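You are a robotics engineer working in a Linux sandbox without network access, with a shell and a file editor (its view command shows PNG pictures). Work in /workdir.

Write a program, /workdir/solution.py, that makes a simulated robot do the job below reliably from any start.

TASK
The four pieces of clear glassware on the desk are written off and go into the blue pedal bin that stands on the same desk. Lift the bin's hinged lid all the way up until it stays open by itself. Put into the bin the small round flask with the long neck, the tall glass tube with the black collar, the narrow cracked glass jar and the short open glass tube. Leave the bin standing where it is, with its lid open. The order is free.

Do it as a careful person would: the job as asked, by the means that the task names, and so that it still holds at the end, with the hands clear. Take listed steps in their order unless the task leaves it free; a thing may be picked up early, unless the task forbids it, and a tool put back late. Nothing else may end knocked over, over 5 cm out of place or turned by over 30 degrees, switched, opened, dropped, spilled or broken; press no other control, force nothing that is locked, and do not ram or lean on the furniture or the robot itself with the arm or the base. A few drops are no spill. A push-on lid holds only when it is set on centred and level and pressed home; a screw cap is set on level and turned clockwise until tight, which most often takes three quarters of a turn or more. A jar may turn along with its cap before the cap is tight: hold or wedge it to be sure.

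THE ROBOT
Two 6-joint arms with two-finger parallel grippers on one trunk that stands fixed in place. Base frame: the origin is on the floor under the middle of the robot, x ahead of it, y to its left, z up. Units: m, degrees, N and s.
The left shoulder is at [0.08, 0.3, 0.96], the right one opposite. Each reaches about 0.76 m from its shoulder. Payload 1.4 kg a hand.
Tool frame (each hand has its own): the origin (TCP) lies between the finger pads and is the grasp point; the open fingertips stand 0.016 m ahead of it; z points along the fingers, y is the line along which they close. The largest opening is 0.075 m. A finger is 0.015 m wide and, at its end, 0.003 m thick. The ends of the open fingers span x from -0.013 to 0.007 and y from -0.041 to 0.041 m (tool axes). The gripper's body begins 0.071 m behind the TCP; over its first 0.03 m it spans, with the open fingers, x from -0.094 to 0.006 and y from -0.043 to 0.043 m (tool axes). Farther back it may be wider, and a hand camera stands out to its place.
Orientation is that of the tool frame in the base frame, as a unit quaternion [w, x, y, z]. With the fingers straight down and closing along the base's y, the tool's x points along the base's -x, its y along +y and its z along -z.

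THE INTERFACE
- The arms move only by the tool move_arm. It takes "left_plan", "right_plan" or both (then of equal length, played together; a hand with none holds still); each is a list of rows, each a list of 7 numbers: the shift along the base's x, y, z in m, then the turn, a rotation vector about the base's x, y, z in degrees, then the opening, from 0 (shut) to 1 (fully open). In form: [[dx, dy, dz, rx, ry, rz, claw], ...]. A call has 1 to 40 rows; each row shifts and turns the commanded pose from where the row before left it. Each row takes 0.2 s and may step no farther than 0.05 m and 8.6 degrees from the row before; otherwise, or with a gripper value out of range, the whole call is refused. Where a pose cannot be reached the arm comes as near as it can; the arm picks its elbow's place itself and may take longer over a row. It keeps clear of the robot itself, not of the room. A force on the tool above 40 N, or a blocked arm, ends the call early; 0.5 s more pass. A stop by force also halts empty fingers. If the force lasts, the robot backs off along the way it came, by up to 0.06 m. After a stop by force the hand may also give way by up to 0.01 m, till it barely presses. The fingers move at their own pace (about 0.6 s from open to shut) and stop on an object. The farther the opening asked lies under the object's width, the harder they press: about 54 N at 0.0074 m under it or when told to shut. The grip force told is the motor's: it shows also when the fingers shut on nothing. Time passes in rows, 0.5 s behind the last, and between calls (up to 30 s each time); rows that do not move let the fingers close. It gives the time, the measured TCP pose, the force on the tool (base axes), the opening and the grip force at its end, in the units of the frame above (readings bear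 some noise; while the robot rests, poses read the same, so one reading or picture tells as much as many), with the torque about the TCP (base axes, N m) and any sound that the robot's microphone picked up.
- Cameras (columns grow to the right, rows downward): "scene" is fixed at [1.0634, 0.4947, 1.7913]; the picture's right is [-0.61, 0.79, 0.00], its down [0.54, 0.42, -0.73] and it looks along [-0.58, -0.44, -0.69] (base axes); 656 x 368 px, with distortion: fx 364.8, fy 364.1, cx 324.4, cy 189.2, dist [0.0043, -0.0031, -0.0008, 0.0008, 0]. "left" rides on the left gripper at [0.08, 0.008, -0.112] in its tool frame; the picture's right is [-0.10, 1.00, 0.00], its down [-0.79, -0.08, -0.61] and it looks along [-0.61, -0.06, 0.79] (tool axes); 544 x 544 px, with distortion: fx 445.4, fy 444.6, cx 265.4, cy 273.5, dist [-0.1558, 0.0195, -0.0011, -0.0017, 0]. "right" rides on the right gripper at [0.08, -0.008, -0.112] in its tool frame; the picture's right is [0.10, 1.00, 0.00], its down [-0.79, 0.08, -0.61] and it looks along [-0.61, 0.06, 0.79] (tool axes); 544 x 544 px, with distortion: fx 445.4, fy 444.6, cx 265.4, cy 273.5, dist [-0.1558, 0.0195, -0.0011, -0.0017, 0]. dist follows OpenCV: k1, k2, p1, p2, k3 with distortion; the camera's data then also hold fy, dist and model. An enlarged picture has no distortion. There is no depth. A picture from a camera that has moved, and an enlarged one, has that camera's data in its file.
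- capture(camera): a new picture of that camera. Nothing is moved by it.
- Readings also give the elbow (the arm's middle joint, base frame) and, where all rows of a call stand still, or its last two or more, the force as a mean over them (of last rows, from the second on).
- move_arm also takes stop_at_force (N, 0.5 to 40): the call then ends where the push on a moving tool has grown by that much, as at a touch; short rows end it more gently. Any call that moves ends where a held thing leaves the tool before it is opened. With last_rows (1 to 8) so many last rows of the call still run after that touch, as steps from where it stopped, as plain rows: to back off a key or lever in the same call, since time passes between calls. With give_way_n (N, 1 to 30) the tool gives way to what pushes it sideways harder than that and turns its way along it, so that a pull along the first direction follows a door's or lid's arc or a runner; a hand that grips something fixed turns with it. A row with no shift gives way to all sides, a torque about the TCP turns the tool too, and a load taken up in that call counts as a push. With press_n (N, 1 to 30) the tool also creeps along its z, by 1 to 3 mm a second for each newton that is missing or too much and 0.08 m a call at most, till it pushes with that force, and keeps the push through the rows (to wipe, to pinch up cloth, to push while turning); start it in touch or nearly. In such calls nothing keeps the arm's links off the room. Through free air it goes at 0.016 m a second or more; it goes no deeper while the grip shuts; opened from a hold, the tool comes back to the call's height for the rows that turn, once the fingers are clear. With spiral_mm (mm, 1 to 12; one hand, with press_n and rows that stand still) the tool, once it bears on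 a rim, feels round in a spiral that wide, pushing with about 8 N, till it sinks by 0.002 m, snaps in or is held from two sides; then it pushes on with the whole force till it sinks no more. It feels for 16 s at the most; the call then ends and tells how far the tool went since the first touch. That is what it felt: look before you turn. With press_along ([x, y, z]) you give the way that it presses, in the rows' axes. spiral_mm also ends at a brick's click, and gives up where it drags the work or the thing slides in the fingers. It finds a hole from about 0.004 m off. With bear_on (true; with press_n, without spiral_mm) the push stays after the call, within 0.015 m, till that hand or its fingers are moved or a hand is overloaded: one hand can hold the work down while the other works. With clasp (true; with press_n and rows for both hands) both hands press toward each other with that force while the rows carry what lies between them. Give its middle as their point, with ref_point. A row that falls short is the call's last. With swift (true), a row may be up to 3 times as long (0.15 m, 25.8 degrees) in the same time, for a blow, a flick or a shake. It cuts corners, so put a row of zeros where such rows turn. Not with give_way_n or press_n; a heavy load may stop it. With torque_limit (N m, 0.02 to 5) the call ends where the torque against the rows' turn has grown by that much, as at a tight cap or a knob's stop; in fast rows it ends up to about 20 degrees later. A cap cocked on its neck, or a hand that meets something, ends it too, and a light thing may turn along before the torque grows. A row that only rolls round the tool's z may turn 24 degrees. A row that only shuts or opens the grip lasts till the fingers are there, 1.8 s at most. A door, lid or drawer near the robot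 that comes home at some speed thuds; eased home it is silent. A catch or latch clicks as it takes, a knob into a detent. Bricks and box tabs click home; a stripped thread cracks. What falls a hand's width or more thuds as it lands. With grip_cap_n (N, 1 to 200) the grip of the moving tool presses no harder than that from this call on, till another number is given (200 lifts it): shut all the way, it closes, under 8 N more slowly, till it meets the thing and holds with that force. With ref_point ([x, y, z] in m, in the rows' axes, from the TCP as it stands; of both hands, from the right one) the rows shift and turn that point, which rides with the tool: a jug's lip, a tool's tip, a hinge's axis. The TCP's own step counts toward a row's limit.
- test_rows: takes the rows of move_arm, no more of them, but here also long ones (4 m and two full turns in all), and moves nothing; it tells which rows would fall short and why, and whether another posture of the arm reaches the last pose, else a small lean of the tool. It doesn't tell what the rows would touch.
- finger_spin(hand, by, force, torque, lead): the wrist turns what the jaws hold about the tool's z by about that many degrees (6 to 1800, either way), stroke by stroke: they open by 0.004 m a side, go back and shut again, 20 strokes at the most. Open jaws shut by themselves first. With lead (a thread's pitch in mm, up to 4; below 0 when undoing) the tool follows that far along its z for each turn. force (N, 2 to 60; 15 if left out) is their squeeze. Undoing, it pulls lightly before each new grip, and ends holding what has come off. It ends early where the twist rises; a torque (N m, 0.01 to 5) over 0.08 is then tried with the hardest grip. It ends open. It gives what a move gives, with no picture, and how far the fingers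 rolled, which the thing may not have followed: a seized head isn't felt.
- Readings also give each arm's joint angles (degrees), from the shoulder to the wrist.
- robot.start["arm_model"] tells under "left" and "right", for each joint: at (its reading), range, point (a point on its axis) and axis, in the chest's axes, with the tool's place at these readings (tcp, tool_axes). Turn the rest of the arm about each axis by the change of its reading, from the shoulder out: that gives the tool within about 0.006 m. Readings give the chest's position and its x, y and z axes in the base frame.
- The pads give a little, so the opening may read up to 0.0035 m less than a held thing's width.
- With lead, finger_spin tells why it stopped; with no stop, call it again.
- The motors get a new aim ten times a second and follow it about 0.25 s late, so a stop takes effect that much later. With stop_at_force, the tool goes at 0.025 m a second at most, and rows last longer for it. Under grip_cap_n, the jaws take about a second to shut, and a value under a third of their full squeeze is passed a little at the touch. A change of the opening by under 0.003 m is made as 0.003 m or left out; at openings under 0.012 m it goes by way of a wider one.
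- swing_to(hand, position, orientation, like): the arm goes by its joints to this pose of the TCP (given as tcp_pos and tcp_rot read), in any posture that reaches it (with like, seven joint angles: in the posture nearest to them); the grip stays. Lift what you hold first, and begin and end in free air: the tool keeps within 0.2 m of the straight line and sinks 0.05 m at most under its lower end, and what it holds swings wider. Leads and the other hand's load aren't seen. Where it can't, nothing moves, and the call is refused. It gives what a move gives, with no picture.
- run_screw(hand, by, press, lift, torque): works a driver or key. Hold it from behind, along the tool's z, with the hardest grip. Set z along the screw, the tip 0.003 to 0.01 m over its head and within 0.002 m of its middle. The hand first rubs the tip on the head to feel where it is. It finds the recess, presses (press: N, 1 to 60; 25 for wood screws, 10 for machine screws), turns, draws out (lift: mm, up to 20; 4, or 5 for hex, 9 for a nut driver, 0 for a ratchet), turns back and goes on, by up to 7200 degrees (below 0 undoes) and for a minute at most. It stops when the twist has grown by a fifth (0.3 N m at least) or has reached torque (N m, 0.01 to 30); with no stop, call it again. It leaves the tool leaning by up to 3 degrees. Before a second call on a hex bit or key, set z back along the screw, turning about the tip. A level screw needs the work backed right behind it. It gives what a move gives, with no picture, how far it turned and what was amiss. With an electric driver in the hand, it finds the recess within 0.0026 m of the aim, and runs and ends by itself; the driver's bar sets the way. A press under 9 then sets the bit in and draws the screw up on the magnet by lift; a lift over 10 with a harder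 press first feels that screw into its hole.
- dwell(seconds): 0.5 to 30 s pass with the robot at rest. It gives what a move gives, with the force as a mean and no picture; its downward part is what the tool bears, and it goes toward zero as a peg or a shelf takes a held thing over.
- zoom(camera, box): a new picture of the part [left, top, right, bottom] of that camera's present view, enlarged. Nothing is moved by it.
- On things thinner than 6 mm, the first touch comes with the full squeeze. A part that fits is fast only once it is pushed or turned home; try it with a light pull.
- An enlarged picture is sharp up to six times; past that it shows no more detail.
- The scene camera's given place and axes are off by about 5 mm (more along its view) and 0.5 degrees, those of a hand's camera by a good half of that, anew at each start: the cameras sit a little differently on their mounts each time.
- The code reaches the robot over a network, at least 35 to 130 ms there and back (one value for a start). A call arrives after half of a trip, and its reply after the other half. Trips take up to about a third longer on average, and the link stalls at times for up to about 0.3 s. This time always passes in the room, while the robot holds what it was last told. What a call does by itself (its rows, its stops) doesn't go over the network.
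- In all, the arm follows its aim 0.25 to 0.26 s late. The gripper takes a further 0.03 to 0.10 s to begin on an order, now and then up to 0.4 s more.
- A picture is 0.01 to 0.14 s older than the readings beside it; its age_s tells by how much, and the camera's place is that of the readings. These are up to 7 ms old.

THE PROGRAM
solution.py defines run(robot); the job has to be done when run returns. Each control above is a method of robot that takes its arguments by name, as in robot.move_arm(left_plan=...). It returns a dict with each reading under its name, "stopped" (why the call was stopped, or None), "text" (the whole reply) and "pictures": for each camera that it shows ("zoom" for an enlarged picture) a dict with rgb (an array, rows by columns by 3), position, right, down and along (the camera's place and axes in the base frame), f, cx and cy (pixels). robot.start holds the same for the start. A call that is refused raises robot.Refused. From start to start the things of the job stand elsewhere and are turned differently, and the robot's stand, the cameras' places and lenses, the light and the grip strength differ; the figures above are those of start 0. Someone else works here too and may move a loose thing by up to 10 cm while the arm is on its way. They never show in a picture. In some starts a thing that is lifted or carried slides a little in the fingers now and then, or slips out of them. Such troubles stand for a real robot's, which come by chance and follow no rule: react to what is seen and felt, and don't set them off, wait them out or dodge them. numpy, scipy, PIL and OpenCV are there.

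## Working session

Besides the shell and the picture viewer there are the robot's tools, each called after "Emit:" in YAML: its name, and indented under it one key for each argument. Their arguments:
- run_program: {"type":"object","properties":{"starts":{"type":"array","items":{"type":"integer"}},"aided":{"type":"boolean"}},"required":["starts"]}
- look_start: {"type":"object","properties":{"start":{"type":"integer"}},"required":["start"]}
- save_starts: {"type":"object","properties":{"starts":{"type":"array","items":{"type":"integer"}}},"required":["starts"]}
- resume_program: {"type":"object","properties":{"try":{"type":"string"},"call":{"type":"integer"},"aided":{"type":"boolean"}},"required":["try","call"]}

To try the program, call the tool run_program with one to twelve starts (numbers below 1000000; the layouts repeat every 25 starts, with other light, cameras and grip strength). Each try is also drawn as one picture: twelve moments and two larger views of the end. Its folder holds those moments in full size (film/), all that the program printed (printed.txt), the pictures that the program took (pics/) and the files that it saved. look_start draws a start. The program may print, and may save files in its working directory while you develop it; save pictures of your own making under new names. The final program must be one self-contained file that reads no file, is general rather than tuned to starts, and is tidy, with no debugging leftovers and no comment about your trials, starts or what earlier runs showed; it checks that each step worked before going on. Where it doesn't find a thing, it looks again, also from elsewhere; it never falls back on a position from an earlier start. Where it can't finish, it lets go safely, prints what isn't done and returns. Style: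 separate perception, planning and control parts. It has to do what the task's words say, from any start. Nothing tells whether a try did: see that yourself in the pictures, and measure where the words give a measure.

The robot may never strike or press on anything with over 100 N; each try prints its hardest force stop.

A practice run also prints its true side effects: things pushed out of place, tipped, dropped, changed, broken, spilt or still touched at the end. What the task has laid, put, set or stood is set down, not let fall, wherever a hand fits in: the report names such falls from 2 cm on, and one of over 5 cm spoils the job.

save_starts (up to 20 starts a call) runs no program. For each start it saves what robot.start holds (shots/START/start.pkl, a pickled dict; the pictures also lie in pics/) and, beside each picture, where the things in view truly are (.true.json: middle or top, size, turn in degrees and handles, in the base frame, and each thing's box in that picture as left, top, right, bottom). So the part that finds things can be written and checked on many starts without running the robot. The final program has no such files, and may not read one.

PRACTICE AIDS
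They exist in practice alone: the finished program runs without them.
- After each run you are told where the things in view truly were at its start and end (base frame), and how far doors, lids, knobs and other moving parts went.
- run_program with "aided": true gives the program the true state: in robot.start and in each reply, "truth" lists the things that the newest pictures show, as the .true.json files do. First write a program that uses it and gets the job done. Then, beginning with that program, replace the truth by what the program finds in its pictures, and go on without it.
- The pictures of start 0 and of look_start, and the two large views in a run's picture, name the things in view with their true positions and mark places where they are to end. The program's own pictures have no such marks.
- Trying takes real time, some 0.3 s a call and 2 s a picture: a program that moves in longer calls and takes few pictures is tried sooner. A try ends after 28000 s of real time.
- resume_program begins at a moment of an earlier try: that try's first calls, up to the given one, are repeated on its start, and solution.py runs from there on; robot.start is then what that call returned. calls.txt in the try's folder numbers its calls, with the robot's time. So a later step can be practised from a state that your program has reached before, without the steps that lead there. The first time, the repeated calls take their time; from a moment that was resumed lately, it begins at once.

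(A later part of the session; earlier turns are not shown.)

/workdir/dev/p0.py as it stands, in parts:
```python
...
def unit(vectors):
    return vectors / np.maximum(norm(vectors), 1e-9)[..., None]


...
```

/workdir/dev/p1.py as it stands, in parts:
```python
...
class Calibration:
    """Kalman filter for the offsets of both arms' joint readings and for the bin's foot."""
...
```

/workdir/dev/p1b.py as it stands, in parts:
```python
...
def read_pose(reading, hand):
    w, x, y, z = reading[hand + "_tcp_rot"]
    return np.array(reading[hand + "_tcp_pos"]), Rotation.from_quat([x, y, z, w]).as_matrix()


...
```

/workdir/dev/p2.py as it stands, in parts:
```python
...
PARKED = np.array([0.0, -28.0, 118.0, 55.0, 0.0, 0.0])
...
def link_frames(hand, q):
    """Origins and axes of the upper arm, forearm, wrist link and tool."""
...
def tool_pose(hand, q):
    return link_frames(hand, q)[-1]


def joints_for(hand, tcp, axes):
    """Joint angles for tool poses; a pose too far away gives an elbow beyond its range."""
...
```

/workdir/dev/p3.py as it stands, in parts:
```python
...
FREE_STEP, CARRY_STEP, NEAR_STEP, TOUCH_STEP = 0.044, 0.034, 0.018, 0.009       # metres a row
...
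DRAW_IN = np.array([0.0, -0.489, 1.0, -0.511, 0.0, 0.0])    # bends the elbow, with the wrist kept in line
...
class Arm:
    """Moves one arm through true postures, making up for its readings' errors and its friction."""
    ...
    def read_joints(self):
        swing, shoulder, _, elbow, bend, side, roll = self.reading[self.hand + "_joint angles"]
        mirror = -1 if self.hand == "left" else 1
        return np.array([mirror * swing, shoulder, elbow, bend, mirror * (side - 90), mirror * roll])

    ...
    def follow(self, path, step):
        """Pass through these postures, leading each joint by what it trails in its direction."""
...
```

Emit:
resume_program:
  try: "025_start29"
  call: 111

```text
start 29: the program crashed; ended at 309 s after 7 calls; force stops 1, the hardest at 40 N; side effects: cracked jar is still touched; corrosion tube was let fall 3 cm into its place; picture: runs/026_start29/film.png
truly, at the start (base frame, m): broken glass bin lid middle [0.59, 0.049, 1.093], turned to -0.0 degrees (shut 0.0, open 94.0); cracked jar middle [0.514, 0.344, 0.792], turned -144.0 degrees; broken glass bin middle [0.59, 0.05, 0.902], turned 0.0 degrees; volumetric flask middle [0.518, -0.141, 0.81], turned -5.0 degrees; corrosion tube middle [0.63, 0.284, 0.785], turned 66.0 degrees; viscometer tube middle [0.529, -0.306, 0.815], turned 105.0 degrees; broken glass bin pedal middle [0.59, -0.1, 0.769], turned to -0.0 degrees (shut 0.0, open 6.0)
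truly, at the end (base frame, m): broken glass bin lid middle [0.59, 0.198, 1.204], turned to 94.0 degrees (shut 0.0, open 94.0); cracked jar middle [0.499, 0.074, 1.103], turned -176.0 degrees; broken glass bin middle [0.59, 0.05, 0.902], turned 0.0 degrees; volumetric flask middle [0.518, -0.141, 0.81], turned -5.0 degrees; corrosion tube middle [0.618, 0.004, 0.809], turned -8.0 degrees; viscometer tube middle [0.529, -0.306, 0.815], turned 105.0 degrees; broken glass bin pedal middle [0.59, -0.1, 0.769], turned to -0.0 degrees (shut 0.0, open 6.0)
truly, parts that move: broken glass bin lid turns from 0 (shut) to 94 (open) degrees: -0 at the start, -0 to 94 on the way, 94 at the end; broken glass bin pedal turns from 0 (shut) to 6 (open) degrees: -0 at the start, -0 to -0 on the way, -0 at the end
 [26.7, 38.4, 0.0, 1.1, 77.9, 92.3, 46.0] [0.49, 0.056, 1.2559] [-1.1, 0.7, -5.8] None fk [-0.0002 -0.0001  0.0001]
lag [  0.0697 -17.2773  33.4    -18.9811   0.1363  -0.2738] miss [ 0.0011 -0.0024 -0.0075]
time_s: 304.9
left_tcp_pos: [0.4912, 0.0557, 1.25]
left_tcp_rot: [0.421, -0.154, 0.846, -0.288]
left_force: [-1.2, -0.3, -5.1]
left_torque: [0.01, 0.05, -0.02]
left_opening: 0.0338
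left_grasp_force: 28.7
left_joint angles: [26.7, 38.1, 0.0, 2.7, 77.8, 92.3, 46.0]
left_elbow: [0.224, 0.218, 1.1679]
right_tcp_pos: [0.3027, -0.2996, 1.0304]
right_tcp_rot: [0.303, 0.035, 0.952, 0.015]
right_force: [0.0, -1.0, -0.4]
right_torque: [0.02, 0.03, -0.01]
right_opening: 0.0
right_grasp_force: 34.6
right_joint angles: [-1.2, -28.4, 0.0, 118.5, 54.5, 88.9, 3.3]
right_elbow: [-0.0451, -0.2981, 1.192]
chest position: [-0.0, -0.0, 0.96]
chest axes: [[1.0, 0.0, 0.0], [0.0, 1.0, 0.0], [0.0, 0.0, 1.0]]
stops s
like [26.7 38.4  0.   1.1 77.9 92.3 46. ] [0.4898 0.0559 1.256 ]
swing T 304.9 [26.7, 38.1, 0.0, 2.7, 77.8, 92.3, 46.0] [0.4912, 0.0557, 1.25] [-1.2, -0.3, -5.1] None fk [-0.0004 -0.0003  0.0001]
still T 305.9 [26.7, 38.1, 0.0, 2.5, 77.9, 92.3, 46.0] [0.4909, 0.0558, 1.2502] [2.3, -0.6, 0.8] None fk [-0.0006 -0.0002  0.0007]
Traceback (most recent call last):
  File "solution.py", line 1777, in run
    a.follow(np.linspace(a.joints,[-27,0,80,60,0,0],20),FREE_STEP);show('follow',a.reading);print('lag',a.lag,'miss',a.miss)
    ~~~~~~~~^^^^^^^^^^^^^^^^^^^^^^^^^^^^^^^^^^^^^^^^^^^^^^^^^^^^^^
  File "solution.py", line 1699, in follow
    self.run_through(path - self.calibration.offsets(self.hand) + leads[1:] + self.sag, step)
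    ~~~~~~~~~~~~~~~~^^^^^^^^^^^^^^^^^^^^^^^^^^^^^^^^^^^^^^^^^^^^^^^^^^^^^^^^^^^^^^^^^^^^^^^^^
  File "solution.py", line 1689, in run_through
    self.send(np.hstack([np.diff(places, axis=0),
    ~~~~~~~~~^^^^^^^^^^^^^^^^^^^^^^^^^^^^^^^^^^^^
  File "solution.py", line 1673, in send
    raise Failed(f"the {self.hand} arm stopped: {stopped}")
<run_path>.Failed: the left arm stopped: stopped in row 9 (left hand): the arm was blocked; the commanded pose is now the measured one
```

```bash
cd /workdir && grep -v "^left_\|^right_\|^chest\|^time_s" runs/026_start29/printed.txt | cut -c1-260 | head -40
```

```text
start T 298.6 [26.6, 43.9, 0.0, 0.6, 76.5, 92.6, 46.0] [0.5173, 0.044, 1.2161] [-3.0, -0.3, 0.2] None fk [-0.0003  0.0002  0.0005]
unflipped [-26.5696  30.9881  27.1588  62.8648  -2.4737 -45.9566]
stops
like [26.6 27.6  0.  34.  59.4 92.5 46. ] [0.5148 0.0452 1.2126]
swing T 299.4 [26.7, 43.8, 0.0, 0.7, 77.0, 92.7, 45.9] [0.5156, 0.0446, 1.2144] [-1.7, 1.2, -3.1] None fk [-0.0003 -0.0001  0.0007]
still T 300.4 [26.7, 43.9, 0.0, 0.7, 77.0, 92.7, 45.9] [0.5157, 0.0446, 1.2143] [-1.9, 1.2, -3.2] None fk [-0.     -0.0003 -0.    ]
follow T 302.1 [26.5, 41.5, 0.0, 0.9, 80.1, 92.5, 45.9] [0.4991, 0.0534, 1.2239] [-1.1, -0.1, -5.8] None fk [ 0.0002  0.0004 -0.0003]
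lag [  0.1743 -17.2773  33.5    -18.0811   0.291   -0.2718] miss [ 0.0037 -0.001  -0.0046]
follow T 304.1 [26.7, 38.4, 0.0, 1.1, 77.9, 92.3, 46.0] [0.49, 0.056, 1.2559] [-1.1, 0.7, -5.8] None fk [-0.0002 -0.0001  0.0001]
lag [  0.0697 -17.2773  33.4    -18.9811   0.1363  -0.2738] miss [ 0.0011 -0.0024 -0.0075]
stops s
like [26.7 38.4  0.   1.1 77.9 92.3 46. ] [0.4898 0.0559 1.256 ]
swing T 304.9 [26.7, 38.1, 0.0, 2.7, 77.8, 92.3, 46.0] [0.4912, 0.0557, 1.25] [-1.2, -0.3, -5.1] None fk [-0.0004 -0.0003  0.0001]
still T 305.9 [26.7, 38.1, 0.0, 2.5, 77.9, 92.3, 46.0] [0.4909, 0.0558, 1.2502] [2.3, -0.6, 0.8] None fk [-0.0006 -0.0002  0.0007]
Traceback (most recent call last):
  File "solution.py", line 1777, in run
    a.follow(np.linspace(a.joints,[-27,0,80,60,0,0],20),FREE_STEP);show('follow',a.reading);print('lag',a.lag,'miss',a.miss)
    ~~~~~~~~^^^^^^^^^^^^^^^^^^^^^^^^^^^^^^^^^^^^^^^^^^^^^^^^^^^^^^
  File "solution.py", line 1699, in follow
    self.run_through(path - self.calibration.offsets(self.hand) + leads[1:] + self.sag, step)
    ~~~~~~~~~~~~~~~~^^^^^^^^^^^^^^^^^^^^^^^^^^^^^^^^^^^^^^^^^^^^^^^^^^^^^^^^^^^^^^^^^^^^^^^^^
  File "solution.py", line 1689, in run_through
    self.send(np.hstack([np.diff(places, axis=0),
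    ~~~~~~~~~^^^^^^^^^^^^^^^^^^^^^^^^^^^^^^^^^^^^
  File "solution.py", line 1673, in send
    raise Failed(f"the {self.hand} arm stopped: {stopped}")
<run_path>.Failed: the left arm stopped: stopped in row 9 (left hand): the arm was blocked; the commanded pose is now the measured one
```

```bash
cd /workdir && cat dev/p0.py dev/p1.py dev/p1b.py dev/p2.py dev/p3.py > solution.py && cat >> solution.py <<'EOF'

np.set_printoptions(precision=4,suppress=True,linewidth=170)
def run(robot):
    a=Arm(robot,'left',Calibration());a.claw=0.0
    def show(tag,r):
        a.reading=r;print(tag,'T',r['time_s'],r['left_joint angles'],r['left_tcp_pos'],r['left_force'],r['stopped'])
    show('start',robot.start)
    def swing(q):
        tcp,axes=tool_pose('left',q);x,y,z,w=Rotation.from_matrix(axes).as_quat()
        like=[-q[0],q[1],0.0,q[2],q[3],90-q[4],-q[5]]
        try: r=robot.swing_to(hand='left',position=tcp.tolist(),orientation=[w,x,y,z],like=[float(v) for v in like])
        except robot.Refused as e: print('refused',e);return
        print(r['text'][r['text'].index('chest axes')+60:]);print('like',np.round(like,1),tcp);show('swing',r);a.command=tcp,axes;a.goal=q
    q=joints_for('left',*read_pose(robot.start,'left'));print('unflipped',q)
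    for e in (45,60):
        if a.read_joints[2]<15: swing(q+max(e-q[2],0)*DRAW_IN+[0,-6,0,6,0,0])
    if a.read_joints[2]<15: swing(PARKED)
    print('lag',a.lag)
    try:
        a.follow(a.goal[None]+[0,-3,3,0,0,0],TOUCH_STEP);show('follow',a.reading);print('lag',a.lag,'miss',a.miss)
    except Failed as e: print(e)
EOF
```

```text
(no output)
```

Emit:
resume_program:
  try: "025_start29"
  call: 111

```text
start 29: the program ran to its end; ended at 304 s after 4 calls; force stops 0; side effects: glass bin was pushed out of place; cracked jar is still touched; glass bin lid is still touched; corrosion tube was let fall 3 cm into its place; picture: runs/027_start29/film.png
truly, at the start (base frame, m): broken glass bin lid middle [0.59, 0.049, 1.093], turned to -0.0 degrees (shut 0.0, open 94.0); cracked jar middle [0.514, 0.344, 0.792], turned -144.0 degrees; broken glass bin middle [0.59, 0.05, 0.902], turned 0.0 degrees; volumetric flask middle [0.518, -0.141, 0.81], turned -5.0 degrees; corrosion tube middle [0.63, 0.284, 0.785], turned 66.0 degrees; viscometer tube middle [0.529, -0.306, 0.815], turned 105.0 degrees; broken glass bin pedal middle [0.59, -0.1, 0.769], turned to -0.0 degrees (shut 0.0, open 6.0)
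truly, at the end (base frame, m): broken glass bin lid middle [0.666, 0.259, 1.204], turned to 94.0 degrees (shut 0.0, open 94.0); cracked jar middle [0.568, 0.243, 1.062], turned -154.0 degrees; broken glass bin middle [0.566, 0.15, 0.902], turned -42.0 degrees; volumetric flask middle [0.518, -0.141, 0.81], turned -5.0 degrees; viscometer tube middle [0.529, -0.306, 0.815], turned 105.0 degrees; broken glass bin pedal middle [0.465, 0.039, 0.769], turned to -0.0 degrees (shut 0.0, open 6.0)
truly, parts that move: broken glass bin lid turns from 0 (shut) to 94 (open) degrees: -0 at the start, -0 to 94 on the way, 94 at the end; broken glass bin pedal turns from 0 (shut) to 6 (open) degrees: -0 at the start, -0 to -0 on the way, -0 at the end
start T 298.6 [26.6, 43.9, 0.0, 0.6, 76.5, 92.6, 46.0] [0.5173, 0.044, 1.2161] [-3.0, -0.3, 0.2] None
unflipped [-26.5696  30.9881  27.1588  62.8648  -2.4737 -45.9566]
0]]
stops so far: 3, the hardest at 40 N
like [26.6 16.3  0.  45.  59.7 92.5 46. ] [0.4704 0.0675 1.2334]
swing T 299.5 [26.7, 38.7, 0.0, 1.0, 84.7, 92.6, 45.8] [0.4757, 0.0642, 1.2313] [-0.5, 0.9, -4.3] None
0]]
stops so far: 3, the hardest at 40 N
like [26.6  8.9  0.  60.  52.1 92.5 46. ] [0.4598 0.0728 1.2144]
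swing T 300.4 [26.7, 38.7, 0.0, 1.0, 85.6, 92.6, 45.7] [0.4734, 0.0654, 1.2284] [-0.7, -0.3, -4.1] None
002, 1.0]]
stops so far: 3, the hardest at 40 N
like [ -0. -28.   0. 118.  55.  90.  -0.] [0.3029 0.3    1.0312]
swing T 301.8 [4.1, 49.9, 0.0, 0.2, 88.2, 85.7, 2.9] [0.5557, 0.2493, 1.1252] [-2.8, -5.5, 1.8] None
lag [  4.1 -77.9 117.8 -33.2  -4.3   2.9]
the left arm stopped: stopped in row 4 (left hand): the arm was blocked; the commanded pose is now the measured one
```

```bash
cd /workdir && cat dev/p0.py dev/p1.py dev/p1b.py dev/p2.py dev/p3.py > solution.py && cat >> solution.py <<'EOF'

np.set_printoptions(precision=4,suppress=True,linewidth=170)
def run(robot):
    a=Arm(robot,'left',Calibration());a.claw=0.0
    total=[0]
    def radial(mm,n=1,still=0):
        (sh,_),_,(wr,_),_=link_frames('left',a.read_joints);d=unit(wr-sh)*mm/1000/n;total[0]+=mm
        r=robot.move_arm(left_plan=[[*d.tolist(),0,0,0,0]]*n+[[0]*7]*still);a.reading=r
        t=r['text'];print('%+3d sum %+3d'%(mm,total[0]),r['left_joint angles'],r['left_tcp_pos'],r['left_force'],r['stopped'],t[t.index('out of reach')-60:][:260].replace('\n',' | ') if 'out of reach' in t else '')
    print(robot.start['left_joint angles'],robot.start['left_tcp_pos'])
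    for k in range(7): radial(3)
    for k in range(9): radial(-3)
    if a.read_joints[2]<14:
        radial(25);radial(-10);radial(-10);radial(-5)
EOF
```

```text
(no output)
```

Emit:
resume_program:
  try: "025_start29"
  call: 111

```text
start 29: the program ran to its end; ended at 314 s after 20 calls; force stops 0; side effects: cracked jar is still touched; corrosion tube was let fall 3 cm into its place; picture: runs/028_start29/film.png
truly, at the start (base frame, m): broken glass bin lid middle [0.59, 0.049, 1.093], turned to -0.0 degrees (shut 0.0, open 94.0); cracked jar middle [0.514, 0.344, 0.792], turned -144.0 degrees; broken glass bin middle [0.59, 0.05, 0.902], turned 0.0 degrees; volumetric flask middle [0.518, -0.141, 0.81], turned -5.0 degrees; corrosion tube middle [0.63, 0.284, 0.785], turned 66.0 degrees; viscometer tube middle [0.529, -0.306, 0.815], turned 105.0 degrees; broken glass bin pedal middle [0.59, -0.1, 0.769], turned to -0.0 degrees (shut 0.0, open 6.0)
truly, at the end (base frame, m): broken glass bin lid middle [0.59, 0.198, 1.204], turned to 94.0 degrees (shut 0.0, open 94.0); cracked jar middle [0.529, 0.017, 1.157], turned -144.0 degrees; broken glass bin middle [0.59, 0.05, 0.902], turned 0.0 degrees; volumetric flask middle [0.518, -0.141, 0.81], turned -5.0 degrees; viscometer tube middle [0.529, -0.306, 0.815], turned 105.0 degrees; broken glass bin pedal middle [0.59, -0.1, 0.769], turned to -0.0 degrees (shut 0.0, open 6.0)
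truly, parts that move: broken glass bin lid turns from 0 (shut) to 94 (open) degrees: -0 at the start, -0 to 94 on the way, 94 at the end; broken glass bin pedal turns from 0 (shut) to 6 (open) degrees: -0 at the start, -0 to -0 on the way, -0 at the end
 [0.5193, 0.0433, 1.2147] [-1.4, -0.6, 0.8] None , 92.7, 46.3] | left_elbow: [0.2411, 0.2092, 1.151] | left hand out of reach, approached as far as the arm can: row 1 (row 1: joint 3 at its end (1 is at the shoulder); short by 0.004 m and 0.0 degrees) | right_tcp_pos: [0.3027, -0.2996, 1.0304] | right_tcp_rot: [0.30
 -3 sum +12 [26.6, 43.1, 0.0, 5.2, 74.8, 92.6, 46.2] [0.5227, 0.042, 1.2029] [-1.0, -0.1, -2.9] None 
 -3 sum  +9 [26.6, 43.1, 0.0, 5.2, 74.8, 92.6, 46.2] [0.5227, 0.042, 1.2028] [-0.6, -0.6, -2.5] None 4.8, 92.6, 46.2] | left_elbow: [0.239, 0.21, 1.153] | left hand out of reach, approached as far as the arm can: row 1 (row 1: joint 3 at its end (1 is at the shoulder); short by 0.005 m and 0.0 degrees) | right_tcp_pos: [0.3027, -0.2996, 1.0304] | right_tcp_rot: [0.30
 -3 sum  +6 [26.6, 43.4, 0.0, 3.4, 75.6, 92.6, 46.2] [0.5201, 0.0431, 1.2081] [0.9, -0.1, 2.3] None 
 -3 sum  +3 [26.6, 43.4, 0.0, 3.4, 75.6, 92.6, 46.2] [0.5201, 0.0431, 1.2082] [1.3, -0.4, 3.2] None 6, 92.6, 46.2] | left_elbow: [0.24, 0.2099, 1.1519] | left hand out of reach, approached as far as the arm can: row 1 (row 1: joint 3 at its end (1 is at the shoulder); short by 0.005 m and 0.0 degrees) | right_tcp_pos: [0.3027, -0.2996, 1.0304] | right_tcp_rot: [0.30
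 -3 sum  +0 [26.6, 44.1, 0.0, 1.7, 76.4, 92.7, 46.2] [0.5195, 0.0431, 1.209] [2.1, -0.8, 4.3] None 
 -3 sum  -3 [26.6, 44.1, 0.0, 1.7, 76.4, 92.7, 46.2] [0.5195, 0.0431, 1.209] [1.0, -0.1, 3.9] None  92.7, 46.2] | left_elbow: [0.2419, 0.2091, 1.1501] | left hand out of reach, approached as far as the arm can: row 1 (row 1: joint 3 at its end (1 is at the shoulder); short by 0.005 m and 0.0 degrees) | right_tcp_pos: [0.3027, -0.2996, 1.0304] | right_tcp_rot: [0.30
 -3 sum  -6 [26.7, 44.2, 0.0, 1.6, 77.0, 92.7, 46.2] [0.5179, 0.0433, 1.2062] [2.9, -2.5, 6.2] None 
+25 sum +19 [26.7, 41.0, 0.0, 9.7, 73.0, 92.7, 46.2] [0.5218, 0.0411, 1.2012] [0.6, -0.1, -2.2] None , 92.7, 46.2] | left_elbow: [0.233, 0.2131, 1.1589] | left hand out of reach, approached as far as the arm can: row 1 (row 1: the arm can't take that pose from this posture; short by 0.02 m and 0.0 degrees) | right_tcp_pos: [0.3027, -0.2996, 1.0304] | right_tcp_rot: [
-10 sum  +9 [26.8, 43.8, 0.0, 1.6, 77.5, 92.7, 46.2] [0.5146, 0.0439, 1.2089] [2.8, -0.9, 4.9] None 
-10 sum  -1 [26.8, 43.8, 0.0, 1.6, 78.9, 92.7, 46.2] [0.5112, 0.0458, 1.2046] [1.7, 0.3, 4.7] None 
 -5 sum  -6 [26.8, 43.8, 0.0, 1.5, 79.6, 92.8, 46.2] [0.5095, 0.047, 1.2019] [2.0, -0.2, 3.9] None
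```

```bash
cd /workdir && cut -c1-110 runs/028_start29/printed.txt | head -10; grep -o "row 1 (row 1:[^)]*)*[^|]*" runs/028_start29/printed.txt | sort | uniq -c; grep -h "row 1: " runs/028_start29/printed.txt | cut -c1-14
```

```text
[26.6, 43.9, 0.0, 0.6, 76.5, 92.6, 46.0] [0.5173, 0.044, 1.2161]
 +3 sum  +3 [26.6, 44.0, 0.0, 0.6, 76.4, 92.6, 46.0] [0.5176, 0.0439, 1.2157] [-1.9, -0.1, -1.3] None 
 +3 sum  +6 [26.6, 43.1, 0.0, 5.8, 74.6, 92.6, 46.1] [0.5233, 0.0411, 1.2] [-2.1, 1.0, -8.0] None 
 +3 sum  +9 [26.6, 40.0, 0.0, 12.1, 71.1, 92.6, 46.1] [0.5246, 0.0406, 1.2022] [0.4, -0.9, -1.8] None 
 +3 sum +12 [26.6, 40.0, 0.0, 12.1, 71.1, 92.6, 46.1] [0.5246, 0.0406, 1.2021] [0.6, -1.3, -1.1] None 1, 92.6,
 +3 sum +15 [26.6, 40.0, 0.0, 12.2, 70.9, 92.7, 46.3] [0.5251, 0.0403, 1.2027] [0.3, -1.0, -1.5] None 
 +3 sum +18 [26.6, 40.0, 0.0, 12.2, 70.9, 92.7, 46.3] [0.5251, 0.0403, 1.2026] [0.1, -0.7, -1.3] None , 92.7, 
 +3 sum +21 [26.6, 40.0, 0.0, 12.2, 70.9, 92.7, 46.3] [0.5251, 0.0403, 1.2026] [0.6, 0.4, -1.4] None , 92.7, 4
 -3 sum +18 [26.6, 43.7, 0.0, 1.6, 75.8, 92.7, 46.3] [0.5193, 0.0437, 1.2153] [0.7, -1.2, 5.6] None 
 -3 sum +15 [26.6, 43.7, 0.0, 1.7, 75.8, 92.7, 46.3] [0.5193, 0.0433, 1.2147] [-1.4, -0.6, 0.8] None , 92.7, 4
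      1 row 1 (row 1: joint 3 at its end (1 is at the shoulder); short by 0.004 m and 0.0 degrees) 
      3 row 1 (row 1: joint 3 at its end (1 is at the shoulder); short by 0.005 m and 0.0 degrees) 
      1 row 1 (row 1: the arm can't take that pose from this posture; short by 0.004 m and 0.0 degrees) 
      2 row 1 (row 1: the arm can't take that pose from this posture; short by 0.005 m and 0.0 degrees) 
      1 row 1 (row 1: the arm can't take that pose from this posture; short by 0.02 m and 0.0 degrees) 
 +3 sum +12 [2
 +3 sum +18 [2
 +3 sum +21 [2
 -3 sum +15 [2
 -3 sum  +9 [2
 -3 sum  +3 [2
 -3 sum  -3 [2
+25 sum +19 [2
```

```bash
cd /workdir && cat dev/p0.py dev/p1.py dev/p1b.py dev/p2.py dev/p3.py > solution.py && cat >> solution.py <<'EOF'

np.set_printoptions(precision=4,suppress=True,linewidth=170)
def run(robot):
    a=Arm(robot,'left',Calibration());a.claw=0.0
    def to(q,out=0.0,tag=''):
        (sh,_),_,(wr,_),(tcp,axes)=link_frames('left',q);tcp=tcp+out*unit(wr-sh)
        row=[*(tcp-a.command[0]).tolist(),*Rotation.from_matrix(axes@a.command[1].T).as_rotvec(degrees=True).tolist(),0];a.command=tcp,axes
        r=robot.move_arm(left_plan=[row]);a.reading=r
        t=r['text'];print(tag,r['left_joint angles'],r['left_tcp_pos'],r['left_force'],r['stopped'],t[t.index('out of reach')+45:][:100].replace('\n',' | ') if 'out of reach' in t else '')
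        if 'out of reach' in t: a.command=tcp-out*unit(wr-sh),axes
    print(robot.start['left_joint angles'],robot.start['left_tcp_pos'])
    q=a.read_joints;st=q+(13.8-q[2])*DRAW_IN;E=np.eye(6)
    to(st,.008,'straight')
    for pitch in (2,4,6,8):
        if a.read_joints[2]<14:
            to(st-pitch*E[3],.006,'back %d'%pitch);to(st,0.001,'forth');to(st+14*DRAW_IN,0,'in')
    print('lag',a.lag)
    if a.read_joints[2]>15:
        to(st+25*DRAW_IN,0,'in');print('lag',a.lag)
EOF
```

```text
(no output)
```

Emit:
resume_program:
  try: "025_start29"
  call: 111

```text
start 29: the program ran to its end; ended at 309 s after 13 calls; force stops 0; side effects: cracked jar is still touched; corrosion tube was let fall 3 cm into its place; picture: runs/029_start29/film.png
truly, at the start (base frame, m): broken glass bin lid middle [0.59, 0.049, 1.093], turned to -0.0 degrees (shut 0.0, open 94.0); cracked jar middle [0.514, 0.344, 0.792], turned -144.0 degrees; broken glass bin middle [0.59, 0.05, 0.902], turned 0.0 degrees; volumetric flask middle [0.518, -0.141, 0.81], turned -5.0 degrees; corrosion tube middle [0.63, 0.284, 0.785], turned 66.0 degrees; viscometer tube middle [0.529, -0.306, 0.815], turned 105.0 degrees; broken glass bin pedal middle [0.59, -0.1, 0.769], turned to -0.0 degrees (shut 0.0, open 6.0)
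truly, at the end (base frame, m): broken glass bin lid middle [0.59, 0.198, 1.204], turned to 94.0 degrees (shut 0.0, open 94.0); cracked jar middle [0.515, 0.024, 1.137], turned -143.0 degrees; broken glass bin middle [0.59, 0.05, 0.902], turned 0.0 degrees; volumetric flask middle [0.518, -0.141, 0.81], turned -5.0 degrees; viscometer tube middle [0.529, -0.306, 0.815], turned 105.0 degrees; broken glass bin pedal middle [0.59, -0.1, 0.769], turned to -0.0 degrees (shut 0.0, open 6.0)
truly, parts that move: broken glass bin lid turns from 0 (shut) to 94 (open) degrees: -0 at the start, -0 to 94 on the way, 94 at the end; broken glass bin pedal turns from 0 (shut) to 6 (open) degrees: -0 at the start, -0 to -0 on the way, -0 at the end
[26.6, 43.9, 0.0, 0.6, 76.5, 92.6, 46.0] [0.5173, 0.044, 1.2161]
straight [26.7, 41.3, 0.0, 9.7, 72.5, 92.7, 46.3] [0.5245, 0.0402, 1.1999] [0.6, 0.1, -2.8] None n: row 1 (row 1: the arm can't take that pose from this posture; short by 0.004 m and 0.0 degrees) | r
back 2 [26.8, 39.9, 0.0, 12.2, 70.0, 92.9, 46.3] [0.5266, 0.0384, 1.2064] [1.3, -1.1, -3.4] None n: row 1 (row 1: the arm can't take that pose from this posture; short by 0.009 m and 1.0 degrees) | r
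forth [26.6, 39.8, 0.0, 12.4, 70.9, 92.6, 46.3] [0.5248, 0.0405, 1.2029] [1.3, -1.2, -1.9] None 
in [26.6, 43.7, 0.0, 1.5, 76.6, 92.7, 46.3] [0.5168, 0.0442, 1.2133] [2.8, -1.9, 5.8] None 
back 4 [26.6, 41.5, 0.0, 8.6, 72.0, 92.7, 46.3] [0.5258, 0.04, 1.2066] [-0.7, -0.9, -2.8] None n: row 1 (row 1: the arm can't take that pose from this posture; short by 0.016 m and 2.0 degrees) | r
forth [26.6, 40.3, 0.0, 11.4, 73.8, 92.6, 46.3] [0.5187, 0.0432, 1.1951] [1.6, -0.6, -2.1] None 
in [26.6, 43.9, 0.0, 1.7, 78.6, 92.6, 46.2] [0.5132, 0.0464, 1.2034] [3.8, -3.5, 8.3] None 
back 6 [26.6, 41.3, 0.0, 8.7, 72.0, 92.8, 46.4] [0.5256, 0.0406, 1.2075] [-0.9, -0.3, -5.8] None n: row 1 (row 1: the arm can't take that pose from this posture; short by 0.015 m and 2.0 degrees) | r
forth [26.6, 40.4, 0.0, 11.2, 75.9, 92.8, 46.4] [0.5136, 0.0465, 1.189] [1.1, 0.0, 0.2] None 
in [26.6, 44.0, 0.0, 1.6, 80.9, 92.8, 46.4] [0.5081, 0.0492, 1.1961] [2.1, -1.5, 6.3] None 
back 8 [26.6, 40.5, 0.0, 10.8, 73.0, 92.8, 46.4] [0.5214, 0.0427, 1.1996] [-0.6, 0.2, -2.1] None n: row 1 (row 1: the arm can't take that pose from this posture; short by 0.022 m and 4.0 degrees) | r
forth [26.5, 39.9, 0.0, 13.1, 78.2, 92.6, 46.3] [0.506, 0.0504, 1.1757] [0.9, -1.1, -1.1] None 
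in [26.6, 44.3, 0.0, 1.4, 84.3, 92.6, 46.3] [0.4997, 0.0531, 1.1845] [2.4, -1.5, 5.6] None 
lag [ -0.     -13.7008  26.4    -21.6992  -0.       0.3   ]
```

```bash
cd /workdir && cut -c1-210 runs/029_start29/printed.txt
```

```text
[26.6, 43.9, 0.0, 0.6, 76.5, 92.6, 46.0] [0.5173, 0.044, 1.2161]
straight [26.7, 41.3, 0.0, 9.7, 72.5, 92.7, 46.3] [0.5245, 0.0402, 1.1999] [0.6, 0.1, -2.8] None n: row 1 (row 1: the arm can't take that pose from this posture; short by 0.004 m and 0.0 degrees) | r
back 2 [26.8, 39.9, 0.0, 12.2, 70.0, 92.9, 46.3] [0.5266, 0.0384, 1.2064] [1.3, -1.1, -3.4] None n: row 1 (row 1: the arm can't take that pose from this posture; short by 0.009 m and 1.0 degrees) | r
forth [26.6, 39.8, 0.0, 12.4, 70.9, 92.6, 46.3] [0.5248, 0.0405, 1.2029] [1.3, -1.2, -1.9] None 
in [26.6, 43.7, 0.0, 1.5, 76.6, 92.7, 46.3] [0.5168, 0.0442, 1.2133] [2.8, -1.9, 5.8] None 
back 4 [26.6, 41.5, 0.0, 8.6, 72.0, 92.7, 46.3] [0.5258, 0.04, 1.2066] [-0.7, -0.9, -2.8] None n: row 1 (row 1: the arm can't take that pose from this posture; short by 0.016 m and 2.0 degrees) | r
forth [26.6, 40.3, 0.0, 11.4, 73.8, 92.6, 46.3] [0.5187, 0.0432, 1.1951] [1.6, -0.6, -2.1] None 
in [26.6, 43.9, 0.0, 1.7, 78.6, 92.6, 46.2] [0.5132, 0.0464, 1.2034] [3.8, -3.5, 8.3] None 
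back 6 [26.6, 41.3, 0.0, 8.7, 72.0, 92.8, 46.4] [0.5256, 0.0406, 1.2075] [-0.9, -0.3, -5.8] None n: row 1 (row 1: the arm can't take that pose from this posture; short by 0.015 m and 2.0 degrees) | r
forth [26.6, 40.4, 0.0, 11.2, 75.9, 92.8, 46.4] [0.5136, 0.0465, 1.189] [1.1, 0.0, 0.2] None 
in [26.6, 44.0, 0.0, 1.6, 80.9, 92.8, 46.4] [0.5081, 0.0492, 1.1961] [2.1, -1.5, 6.3] None 
back 8 [26.6, 40.5, 0.0, 10.8, 73.0, 92.8, 46.4] [0.5214, 0.0427, 1.1996] [-0.6, 0.2, -2.1] None n: row 1 (row 1: the arm can't take that pose from this posture; short by 0.022 m and 4.0 degrees) | r
forth [26.5, 39.9, 0.0, 13.1, 78.2, 92.6, 46.3] [0.506, 0.0504, 1.1757] [0.9, -1.1, -1.1] None 
in [26.6, 44.3, 0.0, 1.4, 84.3, 92.6, 46.3] [0.4997, 0.0531, 1.1845] [2.4, -1.5, 5.6] None 
lag [ -0.     -13.7008  26.4    -21.6992  -0.       0.3   ]
```

```bash
cd /workdir && cat dev/p0.py dev/p1.py dev/p1b.py dev/p2.py dev/p3.py > solution.py && cat >> solution.py <<'EOF'

np.set_printoptions(precision=4,suppress=True,linewidth=170)
def run(robot):
    a=Arm(robot,'left',Calibration());a.claw=0.0
    def show(tag,r):
        a.reading=r;t=r['text'];print(tag,r['left_joint angles'],r['left_tcp_pos'],r['stopped'],t[t.index('out of reach')+45:][:100].replace('\n',' | ') if 'out of reach' in t else '')
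    def pose(q,out):
        (sh,_),_,(wr,_),(tcp,axes)=link_frames('left',q);return tcp+out*unit(wr-sh),axes
    def to(qs,tag=''):
        rows=[]
        for q,out in qs:
            tcp,axes=pose(q,out)
            rows.append([*(tcp-a.command[0]).tolist(),*Rotation.from_matrix(axes@a.command[1].T).as_rotvec(degrees=True).tolist(),0]);a.command=tcp,axes
        show(tag,robot.move_arm(left_plan=rows))
    def swing(q,out=0.0):
        tcp,axes=pose(q,out);x,y,z,w=Rotation.from_matrix(axes).as_quat()
        try: r=robot.swing_to(hand='left',position=tcp.tolist(),orientation=[w,x,y,z],like=a.reading['left_joint angles'])
        except robot.Refused as e: print('refused',e);return
        show('swing',r);a.command=tcp,axes
    print(robot.start['left_joint angles'],robot.start['left_tcp_pos'])
    q=a.read_joints;st=q+(13.8-q[2])*DRAW_IN;E=np.eye(6)
    for pitch,out in ((8,0.001),(8,0.002),(8.5,0.0),(8.5,.0025)):
        if a.read_joints[2]<14:
            swing(st+10*DRAW_IN);to([(st-pitch*E[3]+10*DRAW_IN,0)],'back');to([(st-pitch*E[3],out)]*2,'out');to([(st+14*DRAW_IN,0)],'forth')
    print('lag',a.lag)
    if a.read_joints[2]>15:
        to([(st+25*DRAW_IN,0)],'in');print('lag',a.lag)
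EOF
```

```text
(no output)
```

Emit:
resume_program:
  try: "025_start29"
  call: 111

```text
start 29: the program ran to its end; ended at 310 s after 13 calls; force stops 0; side effects: cracked jar is still touched; corrosion tube was let fall 3 cm into its place; picture: runs/030_start29/film.png
truly, at the start (base frame, m): broken glass bin lid middle [0.59, 0.049, 1.093], turned to -0.0 degrees (shut 0.0, open 94.0); cracked jar middle [0.514, 0.344, 0.792], turned -144.0 degrees; broken glass bin middle [0.59, 0.05, 0.902], turned 0.0 degrees; volumetric flask middle [0.518, -0.141, 0.81], turned -5.0 degrees; corrosion tube middle [0.63, 0.284, 0.785], turned 66.0 degrees; viscometer tube middle [0.529, -0.306, 0.815], turned 105.0 degrees; broken glass bin pedal middle [0.59, -0.1, 0.769], turned to -0.0 degrees (shut 0.0, open 6.0)
truly, at the end (base frame, m): broken glass bin lid middle [0.59, 0.198, 1.204], turned to 94.0 degrees (shut 0.0, open 94.0); cracked jar middle [0.533, 0.015, 1.152], turned -145.0 degrees; broken glass bin middle [0.59, 0.05, 0.902], turned 0.0 degrees; volumetric flask middle [0.518, -0.141, 0.81], turned -5.0 degrees; viscometer tube middle [0.529, -0.306, 0.815], turned 105.0 degrees; broken glass bin pedal middle [0.59, -0.1, 0.769], turned to -0.0 degrees (shut 0.0, open 6.0)
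truly, parts that move: broken glass bin lid turns from 0 (shut) to 94 (open) degrees: -0 at the start, -0 to 94 on the way, 94 at the end; broken glass bin pedal turns from 0 (shut) to 6 (open) degrees: -0 at the start, -0 to -0 on the way, -0 at the end
[26.6, 43.9, 0.0, 0.6, 76.5, 92.6, 46.0] [0.5173, 0.044, 1.2161]
swing [26.7, 43.2, 0.0, 3.8, 75.7, 92.7, 45.9] [0.5193, 0.0428, 1.2067] None 
back [26.7, 43.2, 0.0, 2.1, 68.8, 92.9, 45.9] [0.5327, 0.0366, 1.2405] None 
out [26.7, 41.4, 0.0, 7.7, 66.2, 92.8, 46.0] [0.5369, 0.0335, 1.2331] None 
forth [26.7, 43.3, 0.0, 1.8, 76.5, 92.8, 45.9] [0.5155, 0.0447, 1.2153] None 
swing [26.7, 41.0, 0.0, 8.8, 73.5, 92.8, 45.9] [0.5201, 0.0424, 1.2056] None 
back [26.7, 42.6, 0.0, 3.1, 68.1, 92.8, 46.0] [0.5332, 0.0361, 1.2425] None 
out [26.7, 41.1, 0.0, 8.5, 65.5, 92.8, 46.0] [0.5384, 0.0334, 1.2335] None 
forth [26.8, 42.1, 0.0, 5.0, 75.2, 92.8, 45.9] [0.5166, 0.0433, 1.2121] None 
swing [26.6, 40.1, 0.0, 9.6, 73.1, 92.8, 45.9] [0.5187, 0.0443, 1.2093] None 
back [26.6, 40.0, 0.0, 10.4, 64.2, 92.7, 46.0] [0.5383, 0.0334, 1.2365] None 
out [26.6, 39.4, 0.0, 11.5, 63.6, 92.7, 46.0] [0.5384, 0.0334, 1.2369] None 
forth [26.6, 32.1, 0.0, 27.6, 63.5, 92.6, 45.9] [0.5202, 0.0428, 1.2011] None 
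lag [-0.     -1.5008  0.2    -0.8992 -0.     -0.1   ]
in [26.6, 25.9, 0.0, 39.3, 57.6, 92.7, 45.9] [0.5133, 0.0463, 1.1986] None 
lag [ 0.     -0.6798 -0.5    -0.6202  0.1    -0.1   ]
```

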